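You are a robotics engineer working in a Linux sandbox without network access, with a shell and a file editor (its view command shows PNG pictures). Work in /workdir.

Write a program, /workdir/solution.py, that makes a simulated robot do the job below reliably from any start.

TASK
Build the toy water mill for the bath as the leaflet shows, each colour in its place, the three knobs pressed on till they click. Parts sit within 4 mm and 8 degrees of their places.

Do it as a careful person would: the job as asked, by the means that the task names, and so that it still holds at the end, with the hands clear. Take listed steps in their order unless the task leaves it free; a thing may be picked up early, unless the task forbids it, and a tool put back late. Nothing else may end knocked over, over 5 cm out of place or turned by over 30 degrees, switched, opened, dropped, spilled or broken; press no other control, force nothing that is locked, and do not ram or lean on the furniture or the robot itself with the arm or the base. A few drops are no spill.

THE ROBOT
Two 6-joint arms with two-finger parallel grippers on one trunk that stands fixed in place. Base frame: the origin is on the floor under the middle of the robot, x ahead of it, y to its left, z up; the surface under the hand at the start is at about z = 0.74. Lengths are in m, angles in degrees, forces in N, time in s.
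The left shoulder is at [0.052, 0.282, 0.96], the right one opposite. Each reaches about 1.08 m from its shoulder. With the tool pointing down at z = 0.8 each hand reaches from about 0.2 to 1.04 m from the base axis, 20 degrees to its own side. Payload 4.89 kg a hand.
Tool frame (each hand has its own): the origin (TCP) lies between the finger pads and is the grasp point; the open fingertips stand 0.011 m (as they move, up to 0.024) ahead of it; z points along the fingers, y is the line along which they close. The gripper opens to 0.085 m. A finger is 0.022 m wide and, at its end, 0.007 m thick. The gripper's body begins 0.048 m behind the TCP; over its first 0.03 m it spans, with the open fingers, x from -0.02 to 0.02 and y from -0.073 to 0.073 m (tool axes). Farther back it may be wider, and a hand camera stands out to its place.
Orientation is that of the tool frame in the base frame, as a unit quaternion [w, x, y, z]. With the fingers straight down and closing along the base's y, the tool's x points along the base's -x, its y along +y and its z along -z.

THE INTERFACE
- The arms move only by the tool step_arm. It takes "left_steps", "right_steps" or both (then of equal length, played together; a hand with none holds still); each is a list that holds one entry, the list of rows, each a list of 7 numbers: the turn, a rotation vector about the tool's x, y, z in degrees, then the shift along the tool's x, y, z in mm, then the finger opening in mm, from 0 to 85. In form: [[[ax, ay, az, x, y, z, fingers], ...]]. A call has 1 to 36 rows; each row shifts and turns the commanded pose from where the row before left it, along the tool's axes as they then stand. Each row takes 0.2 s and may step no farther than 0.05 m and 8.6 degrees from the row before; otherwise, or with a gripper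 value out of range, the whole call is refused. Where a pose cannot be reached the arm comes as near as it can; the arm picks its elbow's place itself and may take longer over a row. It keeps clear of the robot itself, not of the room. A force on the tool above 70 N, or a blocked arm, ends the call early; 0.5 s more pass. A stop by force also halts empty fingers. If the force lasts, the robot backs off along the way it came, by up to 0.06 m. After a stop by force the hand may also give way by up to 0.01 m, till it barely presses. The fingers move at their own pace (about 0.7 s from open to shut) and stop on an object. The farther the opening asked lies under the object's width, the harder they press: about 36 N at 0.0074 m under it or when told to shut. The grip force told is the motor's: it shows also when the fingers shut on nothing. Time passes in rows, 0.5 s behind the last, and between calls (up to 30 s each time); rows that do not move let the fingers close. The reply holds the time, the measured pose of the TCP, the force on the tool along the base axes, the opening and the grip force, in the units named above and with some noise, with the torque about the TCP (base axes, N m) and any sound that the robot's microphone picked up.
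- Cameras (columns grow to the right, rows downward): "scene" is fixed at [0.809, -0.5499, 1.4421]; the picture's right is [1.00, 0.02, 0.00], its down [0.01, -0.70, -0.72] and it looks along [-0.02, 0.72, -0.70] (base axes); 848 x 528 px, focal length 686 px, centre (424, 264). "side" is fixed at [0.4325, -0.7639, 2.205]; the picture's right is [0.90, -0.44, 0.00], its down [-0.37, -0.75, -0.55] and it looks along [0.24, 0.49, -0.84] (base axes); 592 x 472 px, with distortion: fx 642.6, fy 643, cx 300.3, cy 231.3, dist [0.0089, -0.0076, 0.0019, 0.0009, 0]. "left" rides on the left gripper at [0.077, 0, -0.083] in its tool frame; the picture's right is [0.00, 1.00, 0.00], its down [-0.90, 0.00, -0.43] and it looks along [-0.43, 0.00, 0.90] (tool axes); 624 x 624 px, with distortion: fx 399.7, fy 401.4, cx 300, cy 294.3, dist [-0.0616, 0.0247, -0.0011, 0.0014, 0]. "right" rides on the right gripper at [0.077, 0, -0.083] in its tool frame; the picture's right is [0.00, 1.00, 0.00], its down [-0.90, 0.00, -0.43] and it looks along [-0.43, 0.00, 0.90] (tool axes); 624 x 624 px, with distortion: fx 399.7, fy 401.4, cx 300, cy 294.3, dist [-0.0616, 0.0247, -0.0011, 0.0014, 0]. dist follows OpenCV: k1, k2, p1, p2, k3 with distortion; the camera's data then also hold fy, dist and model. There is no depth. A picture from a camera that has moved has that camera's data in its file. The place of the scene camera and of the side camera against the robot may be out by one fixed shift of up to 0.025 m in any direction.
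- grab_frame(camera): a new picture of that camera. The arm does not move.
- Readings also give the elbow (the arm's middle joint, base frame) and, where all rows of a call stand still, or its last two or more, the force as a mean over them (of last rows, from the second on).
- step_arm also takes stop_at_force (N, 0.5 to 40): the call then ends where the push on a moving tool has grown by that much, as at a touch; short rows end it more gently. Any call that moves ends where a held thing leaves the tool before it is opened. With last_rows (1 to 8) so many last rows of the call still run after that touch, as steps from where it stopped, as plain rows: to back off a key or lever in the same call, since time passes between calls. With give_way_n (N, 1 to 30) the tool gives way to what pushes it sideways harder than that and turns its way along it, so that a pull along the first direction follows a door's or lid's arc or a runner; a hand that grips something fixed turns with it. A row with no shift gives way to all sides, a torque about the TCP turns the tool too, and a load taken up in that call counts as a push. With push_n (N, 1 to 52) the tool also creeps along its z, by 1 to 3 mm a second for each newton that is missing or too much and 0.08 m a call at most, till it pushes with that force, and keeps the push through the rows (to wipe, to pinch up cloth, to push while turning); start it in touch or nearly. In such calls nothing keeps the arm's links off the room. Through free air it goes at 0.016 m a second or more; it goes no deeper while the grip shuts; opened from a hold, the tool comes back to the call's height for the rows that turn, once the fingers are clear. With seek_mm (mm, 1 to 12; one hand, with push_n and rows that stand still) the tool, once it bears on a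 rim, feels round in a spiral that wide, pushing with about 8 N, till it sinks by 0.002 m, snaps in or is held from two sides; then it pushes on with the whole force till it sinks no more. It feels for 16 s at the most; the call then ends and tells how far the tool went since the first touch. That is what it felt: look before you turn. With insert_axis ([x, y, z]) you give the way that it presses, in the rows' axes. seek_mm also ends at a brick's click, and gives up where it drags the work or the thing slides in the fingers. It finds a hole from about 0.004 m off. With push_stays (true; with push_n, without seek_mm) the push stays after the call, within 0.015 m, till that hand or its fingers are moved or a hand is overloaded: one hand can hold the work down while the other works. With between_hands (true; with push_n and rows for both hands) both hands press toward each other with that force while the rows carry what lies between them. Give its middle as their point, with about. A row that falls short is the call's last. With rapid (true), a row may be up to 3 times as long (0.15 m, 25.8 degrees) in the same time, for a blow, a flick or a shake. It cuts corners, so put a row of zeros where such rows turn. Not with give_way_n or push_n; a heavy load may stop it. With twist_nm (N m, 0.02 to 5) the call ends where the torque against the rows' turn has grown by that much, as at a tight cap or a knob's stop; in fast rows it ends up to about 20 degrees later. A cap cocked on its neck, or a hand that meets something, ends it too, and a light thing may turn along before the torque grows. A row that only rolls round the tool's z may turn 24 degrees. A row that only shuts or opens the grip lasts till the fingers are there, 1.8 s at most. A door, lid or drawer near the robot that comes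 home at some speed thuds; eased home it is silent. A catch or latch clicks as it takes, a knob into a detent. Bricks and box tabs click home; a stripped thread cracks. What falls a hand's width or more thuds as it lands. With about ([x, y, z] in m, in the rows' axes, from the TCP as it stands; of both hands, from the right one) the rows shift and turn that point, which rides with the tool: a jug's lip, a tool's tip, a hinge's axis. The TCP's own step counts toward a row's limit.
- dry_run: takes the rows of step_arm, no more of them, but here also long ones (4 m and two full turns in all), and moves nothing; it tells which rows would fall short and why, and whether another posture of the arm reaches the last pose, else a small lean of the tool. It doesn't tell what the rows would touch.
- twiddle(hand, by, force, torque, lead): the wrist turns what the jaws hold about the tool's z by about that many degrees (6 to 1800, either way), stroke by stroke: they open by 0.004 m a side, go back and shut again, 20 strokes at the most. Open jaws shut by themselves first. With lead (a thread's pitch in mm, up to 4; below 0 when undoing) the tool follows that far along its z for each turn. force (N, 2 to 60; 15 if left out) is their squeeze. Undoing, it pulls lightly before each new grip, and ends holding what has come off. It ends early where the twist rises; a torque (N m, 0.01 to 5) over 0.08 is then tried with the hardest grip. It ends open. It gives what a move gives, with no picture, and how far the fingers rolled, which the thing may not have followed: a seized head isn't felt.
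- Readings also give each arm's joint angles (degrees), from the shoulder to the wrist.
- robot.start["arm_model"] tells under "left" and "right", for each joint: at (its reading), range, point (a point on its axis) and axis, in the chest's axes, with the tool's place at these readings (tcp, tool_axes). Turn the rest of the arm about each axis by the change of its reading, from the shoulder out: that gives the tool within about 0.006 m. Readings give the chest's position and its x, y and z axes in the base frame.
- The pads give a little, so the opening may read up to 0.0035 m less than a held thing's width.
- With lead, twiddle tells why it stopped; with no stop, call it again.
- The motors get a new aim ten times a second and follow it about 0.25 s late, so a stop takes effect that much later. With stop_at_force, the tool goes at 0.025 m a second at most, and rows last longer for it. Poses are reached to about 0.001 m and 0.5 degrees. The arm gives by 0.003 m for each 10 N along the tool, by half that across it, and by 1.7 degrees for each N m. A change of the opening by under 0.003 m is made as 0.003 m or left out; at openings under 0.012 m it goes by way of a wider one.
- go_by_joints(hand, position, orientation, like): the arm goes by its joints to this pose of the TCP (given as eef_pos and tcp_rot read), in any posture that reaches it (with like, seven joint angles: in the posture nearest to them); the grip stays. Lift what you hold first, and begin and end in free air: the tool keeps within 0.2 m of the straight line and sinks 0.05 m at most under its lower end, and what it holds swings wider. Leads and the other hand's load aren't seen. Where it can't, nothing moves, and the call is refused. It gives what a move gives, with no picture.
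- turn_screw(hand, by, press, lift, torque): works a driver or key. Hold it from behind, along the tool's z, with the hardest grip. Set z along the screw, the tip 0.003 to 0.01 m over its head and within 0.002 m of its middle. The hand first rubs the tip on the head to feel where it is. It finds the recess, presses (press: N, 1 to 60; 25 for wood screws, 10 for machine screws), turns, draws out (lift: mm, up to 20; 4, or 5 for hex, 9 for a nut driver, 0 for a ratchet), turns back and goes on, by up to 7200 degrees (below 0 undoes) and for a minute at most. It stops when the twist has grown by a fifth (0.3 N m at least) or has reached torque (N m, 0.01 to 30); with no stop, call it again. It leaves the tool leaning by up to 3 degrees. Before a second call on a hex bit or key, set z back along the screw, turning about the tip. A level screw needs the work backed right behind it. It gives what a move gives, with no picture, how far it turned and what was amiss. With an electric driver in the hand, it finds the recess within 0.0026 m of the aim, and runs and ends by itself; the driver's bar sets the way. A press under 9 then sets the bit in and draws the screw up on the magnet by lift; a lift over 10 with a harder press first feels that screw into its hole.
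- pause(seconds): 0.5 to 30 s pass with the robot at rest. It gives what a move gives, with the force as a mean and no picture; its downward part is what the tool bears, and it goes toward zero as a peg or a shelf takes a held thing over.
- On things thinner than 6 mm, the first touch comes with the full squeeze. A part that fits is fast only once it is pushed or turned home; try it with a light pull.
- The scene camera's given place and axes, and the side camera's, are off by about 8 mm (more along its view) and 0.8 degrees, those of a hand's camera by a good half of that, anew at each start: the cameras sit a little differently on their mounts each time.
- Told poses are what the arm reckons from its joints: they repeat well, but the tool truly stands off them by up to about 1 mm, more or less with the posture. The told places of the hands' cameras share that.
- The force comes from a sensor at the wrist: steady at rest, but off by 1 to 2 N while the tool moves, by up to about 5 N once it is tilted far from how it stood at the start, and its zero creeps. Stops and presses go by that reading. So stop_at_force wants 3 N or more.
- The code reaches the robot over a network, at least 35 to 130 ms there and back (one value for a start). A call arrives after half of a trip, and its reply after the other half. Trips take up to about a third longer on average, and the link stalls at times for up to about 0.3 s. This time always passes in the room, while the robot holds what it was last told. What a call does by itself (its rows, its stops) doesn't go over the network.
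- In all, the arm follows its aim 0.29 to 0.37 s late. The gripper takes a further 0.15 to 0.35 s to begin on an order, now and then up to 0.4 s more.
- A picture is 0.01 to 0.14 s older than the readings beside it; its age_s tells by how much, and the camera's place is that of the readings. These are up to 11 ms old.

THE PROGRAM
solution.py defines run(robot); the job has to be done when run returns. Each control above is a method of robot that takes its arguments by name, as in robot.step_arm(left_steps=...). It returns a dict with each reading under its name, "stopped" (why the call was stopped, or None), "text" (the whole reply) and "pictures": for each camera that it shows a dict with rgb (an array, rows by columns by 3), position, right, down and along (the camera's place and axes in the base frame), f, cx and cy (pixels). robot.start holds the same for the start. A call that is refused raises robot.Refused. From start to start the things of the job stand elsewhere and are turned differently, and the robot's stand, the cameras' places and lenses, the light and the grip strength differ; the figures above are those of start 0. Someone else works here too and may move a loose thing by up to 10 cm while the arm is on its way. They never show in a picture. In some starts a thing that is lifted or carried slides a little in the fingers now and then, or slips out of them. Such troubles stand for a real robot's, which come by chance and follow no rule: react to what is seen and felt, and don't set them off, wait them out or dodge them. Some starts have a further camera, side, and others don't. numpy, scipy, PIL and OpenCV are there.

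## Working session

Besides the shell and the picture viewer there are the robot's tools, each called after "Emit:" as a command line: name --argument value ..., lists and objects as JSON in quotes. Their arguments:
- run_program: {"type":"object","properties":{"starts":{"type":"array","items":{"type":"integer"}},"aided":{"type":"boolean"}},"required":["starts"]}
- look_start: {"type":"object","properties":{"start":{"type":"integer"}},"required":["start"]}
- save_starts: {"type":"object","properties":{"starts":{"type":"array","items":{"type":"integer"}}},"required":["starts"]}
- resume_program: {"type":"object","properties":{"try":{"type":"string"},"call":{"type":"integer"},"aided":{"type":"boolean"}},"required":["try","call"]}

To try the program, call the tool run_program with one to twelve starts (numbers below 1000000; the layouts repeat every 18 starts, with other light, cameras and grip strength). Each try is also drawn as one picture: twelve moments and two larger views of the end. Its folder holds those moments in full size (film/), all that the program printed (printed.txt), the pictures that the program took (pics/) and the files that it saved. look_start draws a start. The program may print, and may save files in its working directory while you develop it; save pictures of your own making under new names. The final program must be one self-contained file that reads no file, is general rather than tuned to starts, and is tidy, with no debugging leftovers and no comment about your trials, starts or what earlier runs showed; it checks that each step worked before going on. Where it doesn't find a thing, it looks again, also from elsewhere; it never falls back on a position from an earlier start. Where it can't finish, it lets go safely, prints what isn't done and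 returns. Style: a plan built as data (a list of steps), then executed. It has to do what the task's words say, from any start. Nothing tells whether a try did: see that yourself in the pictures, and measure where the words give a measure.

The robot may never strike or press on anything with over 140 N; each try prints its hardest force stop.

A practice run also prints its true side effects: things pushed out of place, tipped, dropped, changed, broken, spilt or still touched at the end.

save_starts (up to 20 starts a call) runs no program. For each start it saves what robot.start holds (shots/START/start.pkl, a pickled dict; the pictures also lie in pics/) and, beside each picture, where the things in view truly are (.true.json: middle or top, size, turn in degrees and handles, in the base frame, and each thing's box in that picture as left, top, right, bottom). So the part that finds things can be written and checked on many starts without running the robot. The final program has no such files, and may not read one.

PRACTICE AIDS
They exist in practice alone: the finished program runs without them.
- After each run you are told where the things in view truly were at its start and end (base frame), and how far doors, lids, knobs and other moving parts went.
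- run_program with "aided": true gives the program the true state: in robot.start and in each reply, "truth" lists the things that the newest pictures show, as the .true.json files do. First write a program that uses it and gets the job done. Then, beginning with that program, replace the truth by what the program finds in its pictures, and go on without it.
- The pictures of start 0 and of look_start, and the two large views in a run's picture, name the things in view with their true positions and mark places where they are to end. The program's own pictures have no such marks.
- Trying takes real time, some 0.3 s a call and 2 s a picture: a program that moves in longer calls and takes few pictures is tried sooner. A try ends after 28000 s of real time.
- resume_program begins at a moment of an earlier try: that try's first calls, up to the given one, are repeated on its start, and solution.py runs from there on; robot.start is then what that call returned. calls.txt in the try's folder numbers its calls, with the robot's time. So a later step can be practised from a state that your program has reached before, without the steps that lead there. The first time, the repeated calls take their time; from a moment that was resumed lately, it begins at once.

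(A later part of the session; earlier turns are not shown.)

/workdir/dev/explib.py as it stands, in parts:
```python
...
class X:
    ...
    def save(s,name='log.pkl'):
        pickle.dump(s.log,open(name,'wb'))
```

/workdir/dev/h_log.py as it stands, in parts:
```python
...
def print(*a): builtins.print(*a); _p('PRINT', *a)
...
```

View /workdir/view/s95.png

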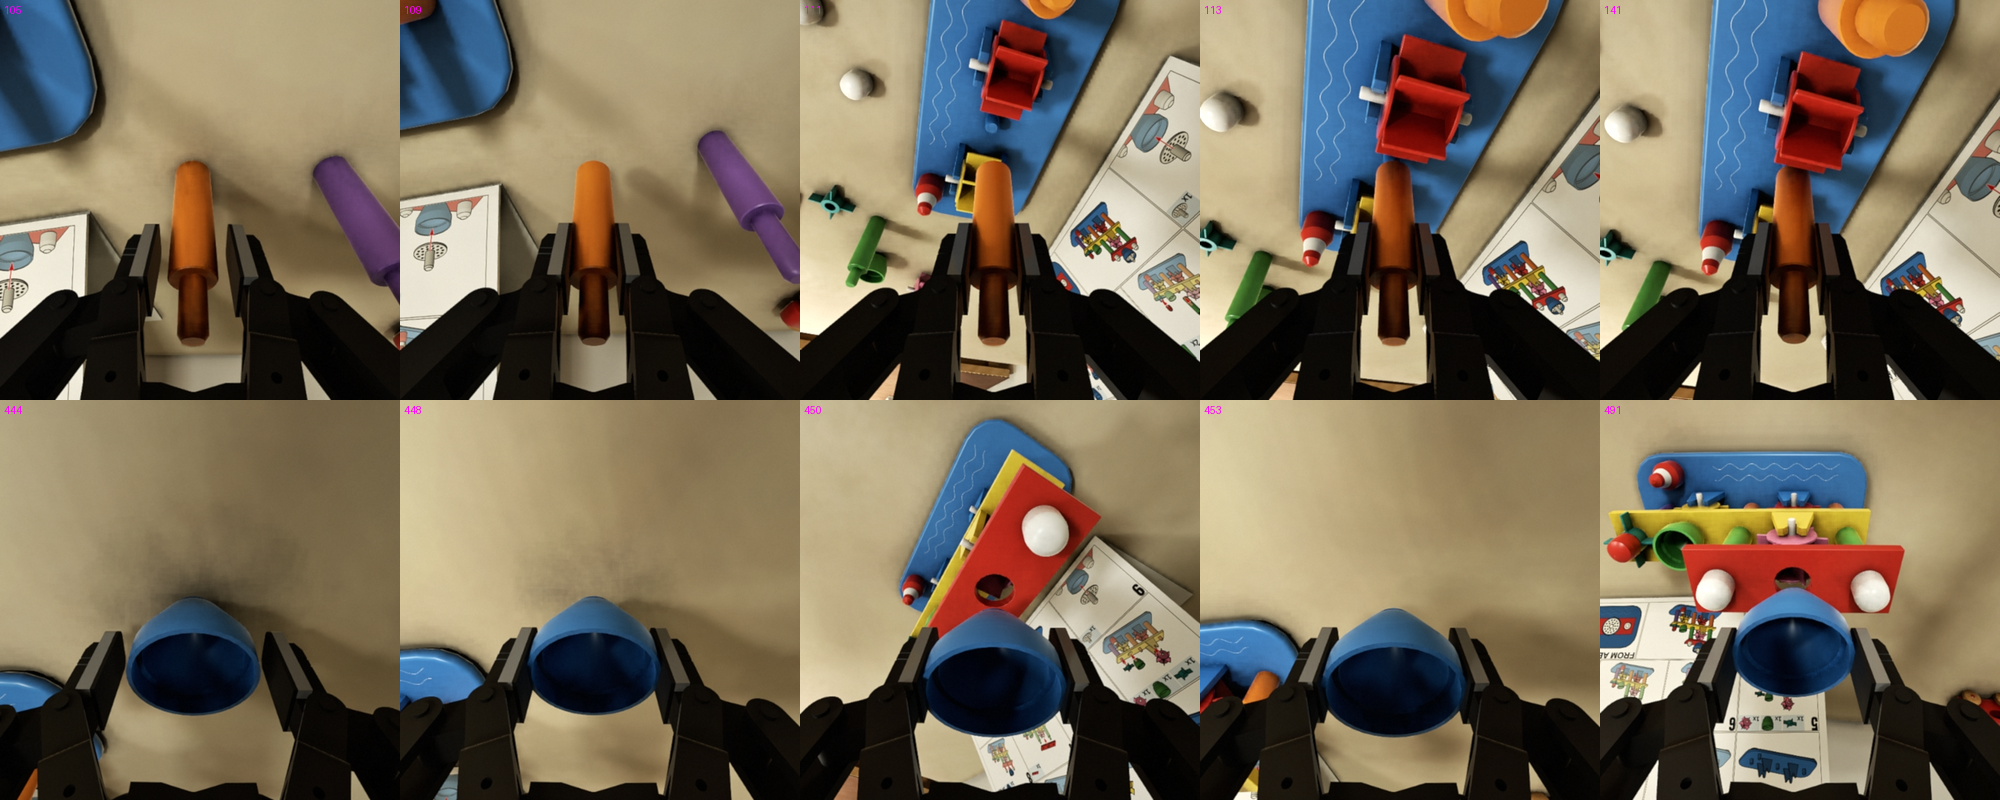

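Emit:
run_program --starts '[98,99,100,101,102,103]'

```text
start 98: the program ran to its end; ended at 755 s after 345 calls; force stops 0; side effects: none; picture: runs/032_start98/film.png
truly, at the start (base frame, m): water mill base middle [0.911, 0.152, 0.768], turned -81.0 degrees; orange mill pillar middle [0.834, 0.375, 0.789], turned -83.0 degrees; green mill pillar middle [0.974, -0.058, 0.786], turned -68.0 degrees; orange mill pillar middle [1.026, 0.28, 0.789], turned -75.0 degrees; green mill pillar middle [0.855, -0.052, 0.786], turned -113.0 degrees; purple mill pillar middle [0.944, 0.431, 0.794], turned -84.0 degrees; red paddle wheel middle [0.82, 0.473, 0.766], turned -115.0 degrees; yellow paddle wheel middle [0.646, 0.367, 0.766], turned -87.0 degrees; pink paddle wheel middle [0.92, -0.139, 0.766], turned -121.0 degrees; long mill bridge middle [0.675, 0.178, 0.765], turned -96.0 degrees; short mill bridge middle [0.673, -0.078, 0.744], turned -98.0 degrees; mill spinner middle [0.774, -0.061, 0.747], turned -105.0 degrees; small mill funnel middle [0.76, -0.137, 0.758], turned -87.0 degrees; large mill funnel middle [0.766, 0.316, 0.762], turned -85.0 degrees; mill sieve middle [0.695, 0.459, 0.753], turned -63.0 degrees; toy buoy middle [0.779, 0.065, 0.763], turned -66.0 degrees
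truly, at the end (base frame, m): water mill base middle [0.911, 0.153, 0.768], turned -82.0 degrees; orange mill pillar middle [0.911, 0.153, 0.803], turned -144.0 degrees; green mill pillar middle [0.911, 0.153, 0.882], turned -42.0 degrees; orange mill pillar middle [0.896, 0.252, 0.803], turned -109.0 degrees; green mill pillar middle [0.896, 0.253, 0.882], turned -166.0 degrees; purple mill pillar middle [0.926, 0.054, 0.808], turned -133.0 degrees; red paddle wheel middle [0.903, 0.202, 0.788], turned -82.0 degrees; yellow paddle wheel middle [0.918, 0.104, 0.788], turned -82.0 degrees; pink paddle wheel middle [0.903, 0.202, 0.87], turned -81.0 degrees; long mill bridge middle [0.911, 0.153, 0.853], turned -81.0 degrees; short mill bridge middle [0.904, 0.203, 0.914], turned -82.0 degrees; mill spinner middle [0.926, 0.054, 0.843], turned -82.0 degrees; small mill funnel middle [0.919, 0.104, 0.846], turned -114.0 degrees; large mill funnel middle [0.904, 0.203, 0.932], turned -132.0 degrees; mill sieve middle [0.903, 0.204, 0.957], turned -76.0 degrees; toy buoy middle [0.88, 0.059, 0.778], turned 3.0 degrees
The water mill is built.

start 99: the program ran to its end; ended at 790 s after 367 calls; force stops 0; side effects: none; picture: runs/032_start99/film.png
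truly, at the start (base frame, m): water mill base middle [0.896, 0.136, 0.768], turned -90.0 degrees; orange mill pillar middle [0.854, 0.32, 0.789], turned -120.0 degrees; green mill pillar middle [0.904, -0.036, 0.786], turned -109.0 degrees; orange mill pillar middle [0.926, 0.379, 0.789], turned -54.0 degrees; green mill pillar middle [0.849, -0.04, 0.786], turned -102.0 degrees; purple mill pillar middle [1.014, 0.329, 0.794], turned -106.0 degrees; red paddle wheel middle [0.838, 0.442, 0.766], turned -70.0 degrees; yellow paddle wheel middle [0.678, 0.353, 0.766], turned -96.0 degrees; pink paddle wheel middle [0.895, -0.127, 0.766], turned -76.0 degrees; long mill bridge middle [0.667, 0.175, 0.765], turned -98.0 degrees; short mill bridge middle [0.687, -0.118, 0.744], turned -74.0 degrees; mill spinner middle [0.783, -0.034, 0.747], turned -82.0 degrees; small mill funnel middle [0.799, -0.107, 0.758], turned -101.0 degrees; large mill funnel middle [0.768, 0.326, 0.762], turned -101.0 degrees; mill sieve middle [0.758, 0.477, 0.753], turned -92.0 degrees; toy buoy middle [0.769, 0.035, 0.763], turned -104.0 degrees
truly, at the end (base frame, m): water mill base middle [0.896, 0.137, 0.768], turned -90.0 degrees; orange mill pillar middle [0.895, 0.237, 0.803], turned 164.0 degrees; green mill pillar middle [0.895, 0.237, 0.882], turned -145.0 degrees; orange mill pillar middle [0.896, 0.137, 0.803], turned -123.0 degrees; green mill pillar middle [0.896, 0.137, 0.882], turned -178.0 degrees; purple mill pillar middle [0.897, 0.037, 0.808], turned -166.0 degrees; red paddle wheel middle [0.895, 0.187, 0.788], turned -89.0 degrees; yellow paddle wheel middle [0.896, 0.087, 0.788], turned -90.0 degrees; pink paddle wheel middle [0.896, 0.187, 0.87], turned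 -89.0 degrees; long mill bridge middle [0.896, 0.137, 0.853], turned -89.0 degrees; short mill bridge middle [0.895, 0.187, 0.914], turned -90.0 degrees; mill spinner middle [0.897, 0.036, 0.843], turned -90.0 degrees; small mill funnel middle [0.898, 0.086, 0.846], turned -154.0 degrees; large mill funnel middle [0.895, 0.188, 0.932], turned -168.0 degrees; mill sieve middle [0.895, 0.188, 0.957], turned -116.0 degrees; toy buoy middle [0.853, 0.048, 0.778], turned -27.0 degrees
Trouble: the yellow wheel isn't between the fingers
The water mill is built.

start 100: the program ran to its end; ended at 779 s after 343 calls; force stops 0; side effects: none; picture: runs/032_start100/film.png
truly, at the start (base frame, m): water mill base middle [0.864, 0.155, 0.768], turned -91.0 degrees; orange mill pillar middle [0.865, 0.354, 0.789], turned -54.0 degrees; green mill pillar middle [0.928, -0.034, 0.786], turned -90.0 degrees; orange mill pillar middle [0.921, 0.376, 0.789], turned -95.0 degrees; green mill pillar middle [0.839, -0.017, 0.786], turned -112.0 degrees; purple mill pillar middle [0.998, 0.33, 0.794], turned -63.0 degrees; red paddle wheel middle [0.802, 0.463, 0.766], turned -108.0 degrees; yellow paddle wheel middle [0.662, 0.357, 0.766], turned -106.0 degrees; pink paddle wheel middle [0.891, -0.12, 0.766], turned -89.0 degrees; long mill bridge middle [0.652, 0.164, 0.765], turned -91.0 degrees; short mill bridge middle [0.689, -0.086, 0.744], turned -89.0 degrees; mill spinner middle [0.772, -0.045, 0.747], turned -92.0 degrees; small mill funnel middle [0.77, -0.116, 0.758], turned -86.0 degrees; large mill funnel middle [0.755, 0.349, 0.762], turned -96.0 degrees; mill sieve middle [0.694, 0.445, 0.753], turned -88.0 degrees; toy buoy middle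 [0.739, 0.05, 0.763], turned -105.0 degrees
truly, at the end (base frame, m): water mill base middle [0.864, 0.156, 0.768], turned -91.0 degrees; orange mill pillar middle [0.867, 0.256, 0.803], turned -45.0 degrees; green mill pillar middle [0.864, 0.157, 0.882], turned -139.0 degrees; orange mill pillar middle [0.864, 0.156, 0.803], turned -164.0 degrees; green mill pillar middle [0.867, 0.255, 0.882], turned -86.0 degrees; purple mill pillar middle [0.862, 0.056, 0.808], turned -123.0 degrees; red paddle wheel middle [0.865, 0.206, 0.788], turned -91.0 degrees; yellow paddle wheel middle [0.863, 0.107, 0.788], turned -91.0 degrees; pink paddle wheel middle [0.867, 0.206, 0.87], turned -91.0 degrees; long mill bridge middle [0.865, 0.156, 0.853], turned -92.0 degrees; short mill bridge middle [0.866, 0.206, 0.914], turned -91.0 degrees; mill spinner middle [0.862, 0.056, 0.843], turned 180.0 degrees; small mill funnel middle [0.864, 0.106, 0.846], turned -121.0 degrees; large mill funnel middle [0.866, 0.206, 0.932], turned -143.0 degrees; mill sieve middle [0.866, 0.207, 0.957], turned -101.0 degrees; toy buoy middle [0.818, 0.069, 0.778], turned -82.0 degrees
The water mill is built.

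start 101: the program ran to its end; ended at 825 s after 370 calls; force stops 0; side effects: none; picture: runs/032_start101/film.png
truly, at the start (base frame, m): water mill base middle [0.887, 0.154, 0.768], turned -96.0 degrees; orange mill pillar middle [0.764, 0.284, 0.789], turned -95.0 degrees; green mill pillar middle [0.995, 0.054, 0.786], turned -74.0 degrees; orange mill pillar middle [0.942, 0.352, 0.789], turned -93.0 degrees; green mill pillar middle [0.901, -0.024, 0.786], turned -84.0 degrees; purple mill pillar middle [0.924, 0.395, 0.794], turned -54.0 degrees; red paddle wheel middle [0.805, 0.472, 0.766], turned -87.0 degrees; yellow paddle wheel middle [0.677, 0.349, 0.766], turned -81.0 degrees; pink paddle wheel middle [0.927, -0.171, 0.766], turned -65.0 degrees; long mill bridge middle [0.695, 0.166, 0.765], turned -90.0 degrees; short mill bridge middle [0.656, -0.066, 0.744], turned -99.0 degrees; mill spinner middle [0.758, -0.026, 0.747], turned -84.0 degrees; small mill funnel middle [0.812, -0.148, 0.758], turned -120.0 degrees; large mill funnel middle [0.808, 0.38, 0.762], turned -99.0 degrees; mill sieve middle [0.718, 0.49, 0.753], turned -93.0 degrees; toy buoy middle [0.758, 0.039, 0.763], turned -80.0 degrees
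truly, at the end (base frame, m): water mill base middle [0.887, 0.155, 0.768], turned -96.0 degrees; orange mill pillar middle [0.887, 0.155, 0.803], turned -173.0 degrees; green mill pillar middle [0.897, 0.254, 0.882], turned -110.0 degrees; orange mill pillar middle [0.897, 0.255, 0.803], turned -91.0 degrees; green mill pillar middle [0.887, 0.156, 0.882], turned -139.0 degrees; purple mill pillar middle [0.877, 0.056, 0.808], turned -133.0 degrees; red paddle wheel middle [0.892, 0.204, 0.788], turned -96.0 degrees; yellow paddle wheel middle [0.881, 0.105, 0.788], turned -96.0 degrees; pink paddle wheel middle [0.893, 0.204, 0.87], turned -96.0 degrees; long mill bridge middle [0.887, 0.155, 0.853], turned -96.0 degrees; short mill bridge middle [0.892, 0.205, 0.914], turned -96.0 degrees; mill spinner middle [0.877, 0.055, 0.843], turned -96.0 degrees; small mill funnel middle [0.883, 0.105, 0.846], turned -144.0 degrees; large mill funnel middle [0.892, 0.205, 0.932], turned -58.0 degrees; mill sieve middle [0.891, 0.206, 0.957], turned -118.0 degrees; toy buoy middle [0.834, 0.072, 0.778], turned -5.0 degrees
The water mill is built.

start 102: the program ran to its end; ended at 786 s after 357 calls; force stops 0; side effects: none; picture: runs/032_start102/film.png
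truly, at the start (base frame, m): water mill base middle [0.905, 0.145, 0.768], turned -88.0 degrees; orange mill pillar middle [0.838, 0.361, 0.789], turned -89.0 degrees; green mill pillar middle [0.906, -0.046, 0.786], turned -70.0 degrees; orange mill pillar middle [0.889, 0.342, 0.789], turned -116.0 degrees; green mill pillar middle [0.954, -0.056, 0.786], turned -78.0 degrees; purple mill pillar middle [0.928, 0.384, 0.794], turned -91.0 degrees; red paddle wheel middle [0.783, 0.445, 0.766], turned -85.0 degrees; yellow paddle wheel middle [0.69, 0.341, 0.766], turned -106.0 degrees; pink paddle wheel middle [0.969, -0.142, 0.766], turned -62.0 degrees; long mill bridge middle [0.669, 0.159, 0.765], turned -88.0 degrees; short mill bridge middle [0.758, -0.155, 0.744], turned -90.0 degrees; mill spinner middle [0.771, 0.025, 0.747], turned -55.0 degrees; small mill funnel middle [0.869, -0.14, 0.758], turned -104.0 degrees; large mill funnel middle [0.773, 0.33, 0.762], turned -95.0 degrees; mill sieve middle [0.689, 0.473, 0.753], turned -91.0 degrees; toy buoy middle [0.845, -0.047, 0.763], turned -119.0 degrees
truly, at the end (base frame, m): water mill base middle [0.904, 0.145, 0.768], turned -87.0 degrees; orange mill pillar middle [0.904, 0.145, 0.803], turned -172.0 degrees; green mill pillar middle [0.9, 0.245, 0.882], turned -128.0 degrees; orange mill pillar middle [0.9, 0.245, 0.803], turned -168.0 degrees; green mill pillar middle [0.904, 0.145, 0.882], turned -107.0 degrees; purple mill pillar middle [0.909, 0.045, 0.808], turned -137.0 degrees; red paddle wheel middle [0.902, 0.194, 0.788], turned -87.0 degrees; yellow paddle wheel middle [0.906, 0.095, 0.788], turned -88.0 degrees; pink paddle wheel middle [0.902, 0.194, 0.87], turned -87.0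 degrees; long mill bridge middle [0.905, 0.145, 0.853], turned -87.0 degrees; short mill bridge middle [0.902, 0.195, 0.914], turned -87.0 degrees; mill spinner middle [0.909, 0.045, 0.843], turned -87.0 degrees; small mill funnel middle [0.907, 0.095, 0.846], turned -132.0 degrees; large mill funnel middle [0.902, 0.195, 0.932], turned -142.0 degrees; mill sieve middle [0.902, 0.195, 0.957], turned -125.0 degrees; toy buoy middle [0.864, 0.055, 0.778], turned -85.0 degrees
The water mill is built.

start 103: the program ran to its end; ended at 852 s after 375 calls; force stops 0; side effects: none; picture: runs/032_start103/film.png
truly, at the start (base frame, m): water mill base middle [0.895, 0.132, 0.768], turned -92.0 degrees; orange mill pillar middle [0.868, 0.327, 0.789], turned -74.0 degrees; green mill pillar middle [0.961, -0.039, 0.786], turned -86.0 degrees; orange mill pillar middle [0.794, 0.274, 0.789], turned -86.0 degrees; green mill pillar middle [0.909, -0.053, 0.786], turned -74.0 degrees; purple mill pillar middle [1.006, 0.365, 0.794], turned -105.0 degrees; red paddle wheel middle [0.845, 0.417, 0.766], turned -94.0 degrees; yellow paddle wheel middle [0.683, 0.345, 0.766], turned -84.0 degrees; pink paddle wheel middle [0.918, -0.174, 0.766], turned -73.0 degrees; long mill bridge middle [0.687, 0.142, 0.765], turned -87.0 degrees; short mill bridge middle [0.667, -0.117, 0.744], turned -109.0 degrees; mill spinner middle [0.768, 0.013, 0.747], turned -95.0 degrees; small mill funnel middle [0.754, -0.115, 0.758], turned -81.0 degrees; large mill funnel middle [0.766, 0.342, 0.762], turned -88.0 degrees; mill sieve middle [0.764, 0.509, 0.753], turned -106.0 degrees; toy buoy middle [0.861, -0.037, 0.763], turned -86.0 degrees
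truly, at the end (base frame, m): water mill base middle [0.894, 0.132, 0.768], turned -92.0 degrees; orange mill pillar middle [0.898, 0.232, 0.803], turned -115.0 degrees; green mill pillar middle [0.898, 0.231, 0.882], turned -31.0 degrees; orange mill pillar middle [0.895, 0.132, 0.803], turned -150.0 degrees; green mill pillar middle [0.894, 0.132, 0.882], turned -81.0 degrees; purple mill pillar middle [0.891, 0.032, 0.808], turned -166.0 degrees; red paddle wheel middle [0.896, 0.181, 0.788], turned -92.0 degrees; yellow paddle wheel middle [0.893, 0.082, 0.788], turned -92.0 degrees; pink paddle wheel middle [0.897, 0.182, 0.87], turned -92.0 degrees; long mill bridge middle [0.895, 0.132, 0.853], turned -92.0 degrees; short mill bridge middle [0.896, 0.182, 0.914], turned -92.0 degrees; mill spinner middle [0.892, 0.032, 0.843], turned -91.0 degrees; small mill funnel middle [0.893, 0.082, 0.846], turned -113.0 degrees; large mill funnel middle [0.896, 0.182, 0.932], turned -153.0 degrees; mill sieve middle [0.896, 0.182, 0.957], turned -141.0 degrees; toy buoy middle [0.847, 0.045, 0.778], turned -30.0 degrees
The water mill is built.
```

```bash
cd /workdir && cmp solution.py runs/032_start98/solution.py && echo same; cmp solution.py dev/final_candidate.py && echo same2; ls runs | tail -20; for s in 98 99 100 101 102 103; do d=$(ls -d runs/032_start$s); echo == $d; ls $d; ls $d/pics | tail -4; tail -5 $d/printed.txt; done
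```

```text
same
same2
028_start82
029_start82
030_start86
030_start87
030_start88
030_start89
030_start90
030_start91
031_start92
031_start93
031_start94
031_start95
031_start96
031_start97
032_start100
032_start101
032_start102
032_start103
032_start98
032_start99
== runs/032_start98
calls.txt
film
film.png
pics
printed.txt
solution.py
384_left.json
384_left.png
386_left.json
386_left.png
The water mill is built.
== runs/032_start99
calls.txt
film
film.png
pics
printed.txt
solution.py
407_left.json
407_left.png
409_left.json
409_left.png
Trouble: the yellow wheel isn't between the fingers
The water mill is built.
== runs/032_start100
calls.txt
film
film.png
pics
printed.txt
solution.py
381_left.json
381_left.png
383_left.json
383_left.png
The water mill is built.
== runs/032_start101
calls.txt
film
film.png
pics
printed.txt
solution.py
412_left.json
412_left.png
414_left.json
414_left.png
The water mill is built.
== runs/032_start102
calls.txt
film
film.png
pics
printed.txt
solution.py
395_left.json
395_left.png
397_left.json
397_left.png
The water mill is built.
== runs/032_start103
calls.txt
film
film.png
pics
printed.txt
solution.py
416_left.json
416_left.png
418_left.json
418_left.png
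The water mill is built.
```

```bash
cd /workdir && python3 -c "
from PIL import Image
import glob
ims=[]
for s in range(98,104):
    f=sorted(glob.glob(f'runs/032_start{s}/pics/*.png'))[-1]
    print(f)
    ims.append(Image.open(f).convert('RGB'))
W=Image.new('RGB',(624*3,624*2))
for i,im in enumerate(ims): W.paste(im,((i%3)*624,(i//3)*624))
W.save('/tmp/end_98_103.png')
"; grep -H Trouble runs/03[012]_*/printed.txt; grep -c "is built" runs/03[012]_*/printed.txt
```

```text
runs/032_start98/pics/386_left.png
runs/032_start99/pics/409_left.png
runs/032_start100/pics/383_left.png
runs/032_start101/pics/414_left.png
runs/032_start102/pics/397_left.png
runs/032_start103/pics/418_left.png
runs/030_start86/printed.txt:Trouble: the short bridge slipped out of the fingers
runs/030_start86/printed.txt:Trouble: the short bridge couldn't be grasped as it lay
runs/030_start86/printed.txt:Trouble: the short bridge couldn't be grasped as it lay
runs/030_start88/printed.txt:Trouble: the small funnel isn't between the fingers
runs/030_start91/printed.txt:Trouble: the pink wheel slipped out of the fingers
runs/031_start92/printed.txt:Trouble: the orange pillar slipped out of the fingers
runs/031_start92/printed.txt:Trouble: the white knob slipped out of the fingers
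runs/031_start92/printed.txt:Trouble: the white knob couldn't be grasped as it lay
runs/031_start92/printed.txt:Trouble: the white knob couldn't be grasped as it lay
runs/031_start92/printed.txt:Trouble: the white knob couldn't be grasped as it lay
runs/031_start93/printed.txt:Trouble: the white knob slipped out of the fingers
runs/031_start95/printed.txt:Trouble: the middle orange pillar doesn't go into its place
runs/031_start95/printed.txt:Trouble: the large funnel doesn't hang as it was gripped
runs/031_start96/printed.txt:Trouble: the pink wheel isn't between the fingers
runs/031_start97/printed.txt:Trouble: the pink wheel isn't between the fingers
runs/032_start99/printed.txt:Trouble: the yellow wheel isn't between the fingers
runs/030_start86/printed.txt:1
runs/030_start87/printed.txt:1
runs/030_start88/printed.txt:1
runs/030_start89/printed.txt:1
runs/030_start90/printed.txt:1
runs/030_start91/printed.txt:1
runs/031_start92/printed.txt:1
runs/031_start93/printed.txt:1
runs/031_start94/printed.txt:1
runs/031_start95/printed.txt:1
runs/031_start96/printed.txt:1
runs/031_start97/printed.txt:1
runs/032_start100/printed.txt:1
runs/032_start101/printed.txt:1
runs/032_start102/printed.txt:1
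runs/032_start103/printed.txt:1
runs/032_start98/printed.txt:1
runs/032_start99/printed.txt:1
```

View /tmp/end_98_103.png

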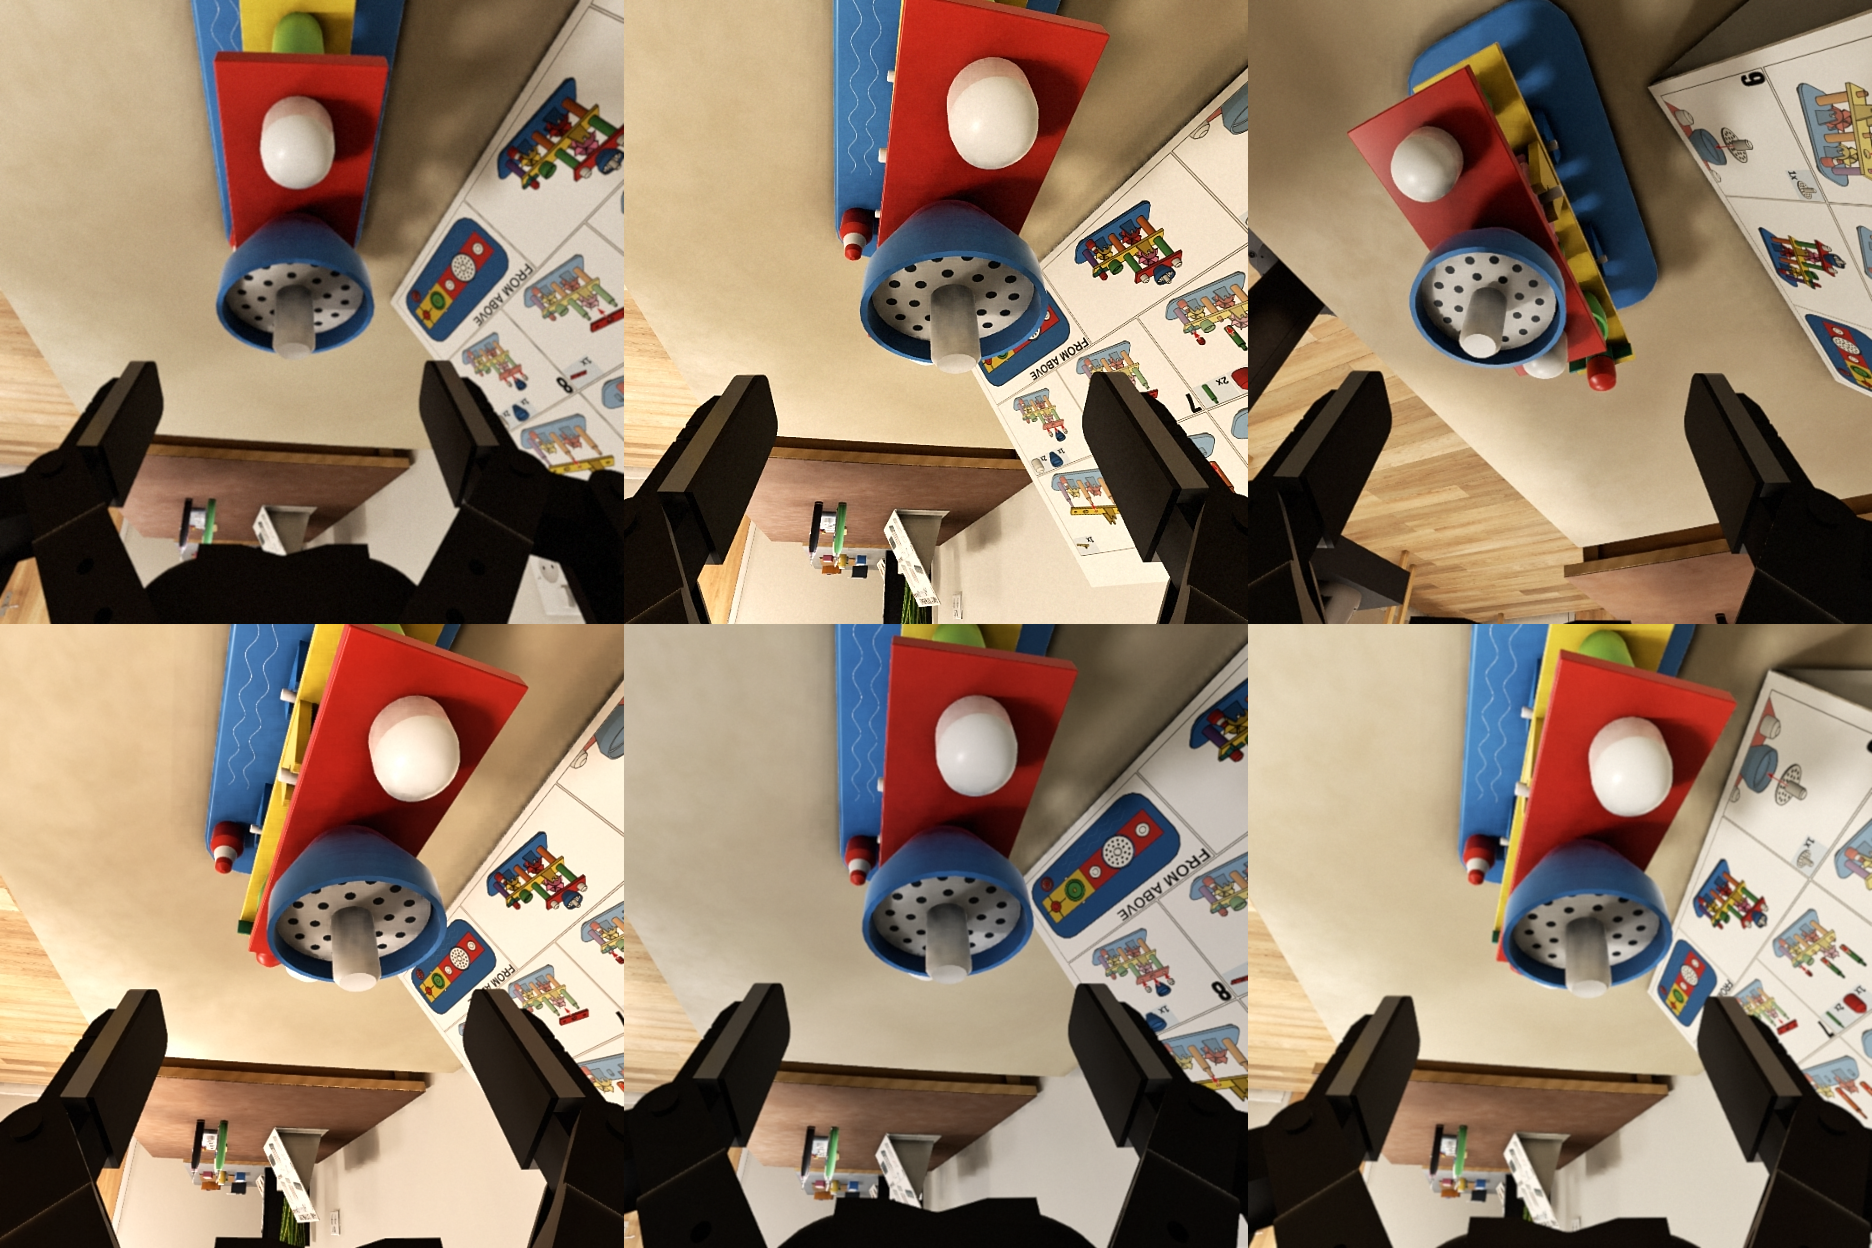

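```bash
cd /workdir && ls runs/032_start98/film; python3 -c "
from PIL import Image
import glob
for f in sorted(glob.glob('runs/032_start98/film/*'))+['runs/032_start98/film.png']:
    print(f, Image.open(f).size)
"; for s in $(seq 86 103); do d=$(ls -d runs/03[012]_start$s); echo -n "$s clicks: "; grep -ci click $d/calls.txt; done
```

```text
00_0s.png
01_25s.png
02_94s.png
03_130s.png
04_166s.png
05_208s.png
06_250s.png
07_312s.png
08_395s.png
09_498s.png
10_620s.png
11_755s.png
runs/032_start98/film/00_0s.png (640, 400)
runs/032_start98/film/01_25s.png (640, 400)
runs/032_start98/film/02_94s.png (640, 400)
runs/032_start98/film/03_130s.png (640, 400)
runs/032_start98/film/04_166s.png (640, 400)
runs/032_start98/film/05_208s.png (640, 400)
runs/032_start98/film/06_250s.png (640, 400)
runs/032_start98/film/07_312s.png (640, 400)
runs/032_start98/film/08_395s.png (640, 400)
runs/032_start98/film/09_498s.png (640, 400)
runs/032_start98/film/10_620s.png (640, 400)
runs/032_start98/film/11_755s.png (640, 400)
runs/032_start98/film.png (1280, 1000)
86 clicks: 0
87 clicks: 0
88 clicks: 0
89 clicks: 0
90 clicks: 0
91 clicks: 0
92 clicks: 0
93 clicks: 0
94 clicks: 0
95 clicks: 0
96 clicks: 0
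97 clicks: 0
98 clicks: 0
99 clicks: 0
100 clicks: 0
101 clicks: 0
102 clicks: 0
103 clicks: 0
```

```bash
cd /workdir && python3 -c "
from PIL import Image
import glob
W=Image.new('RGB',(960*2,600*3))
for i,s in enumerate(range(98,104)):
    f=sorted(glob.glob(f'runs/032_start{s}/film/*.png'))[-1]
    W.paste(Image.open(f).convert('RGB').resize((960,600),Image.LANCZOS),((i%2)*960,(i//2)*600))
W.save('/tmp/endfilm_98_103.png')
"; grep -n -i click solution.py
```

```text
4:part is grasped, lowered into its place by touch and checked there; each knob is pressed till its click is heard.
378:    clicks: bool = False
395:    Step("red knob", "red knob", (100, 0, LOWER_DECK + SPINNER_HEIGHT), ("purple pillar",), clicks=True),
400:    Step("left white knob", "white knob", (-100, 0, UPPER_DECK), ("left green pillar",), clicks=True),
401:    Step("middle white knob", "white knob", (0, 0, UPPER_DECK), ("middle green pillar",), clicks=True),
1087:        self.clicks = 0
1101:        self.clicks += "snap" in reply["text"] or "click" in reply["text"]
1707:        self.hold, self.calibrated, self.clicked = None, set(), set()
1866:                self.clicked.discard(step.name)
2005:        """Presses a knob down with shut fingertips till it clicks."""
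2012:                self.clicked.add(step.name)
2014:        raise Mishap(f"the {step.name} didn't click")
2017:        """Touches down at a pose, pushes harder and harder, and lets up; tells whether a click was heard."""
2018:        clicks = arm.clicks
2023:            if arm.clicks > clicks or arm.force[2] > HARDEST_PRESS:
2027:        return arm.clicks > clicks
2074:        clicks = carry.arm.clicks
2083:        if carry.arm.clicks > clicks:
2084:            self.clicked.add(step.name)
2095:        return step.name in self.world.built and (not step.clicks or step.name in self.clicked)
```

View /tmp/endfilm_98_103.png

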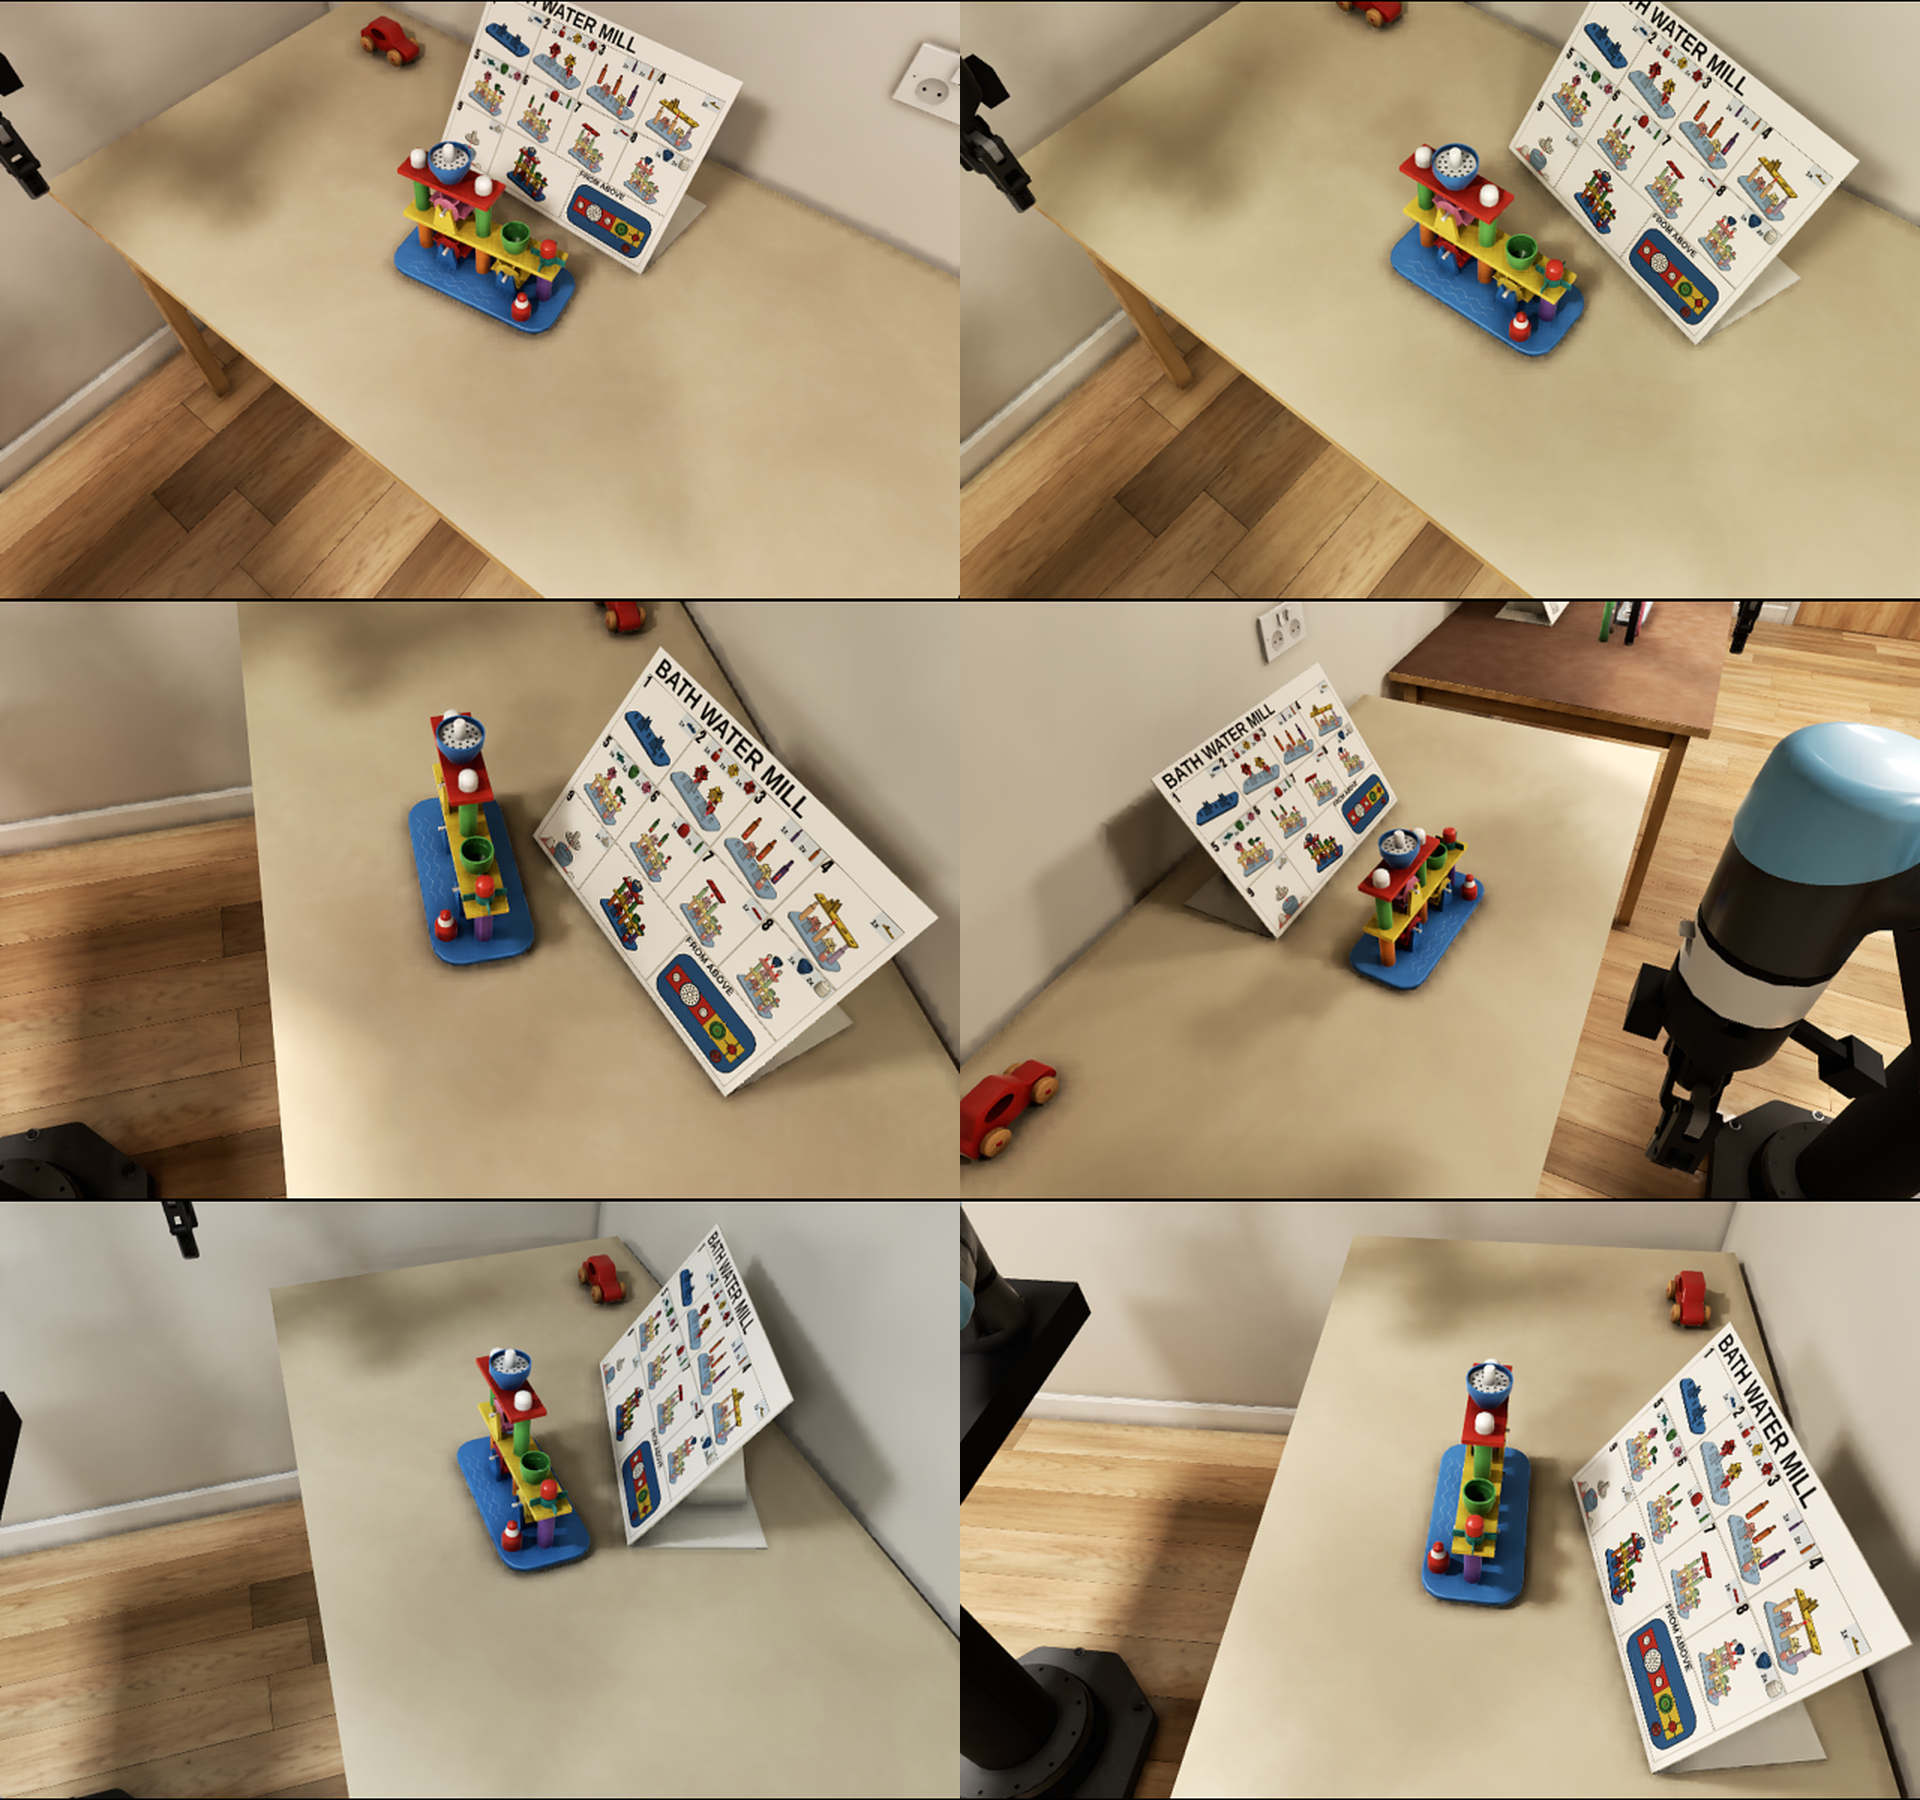

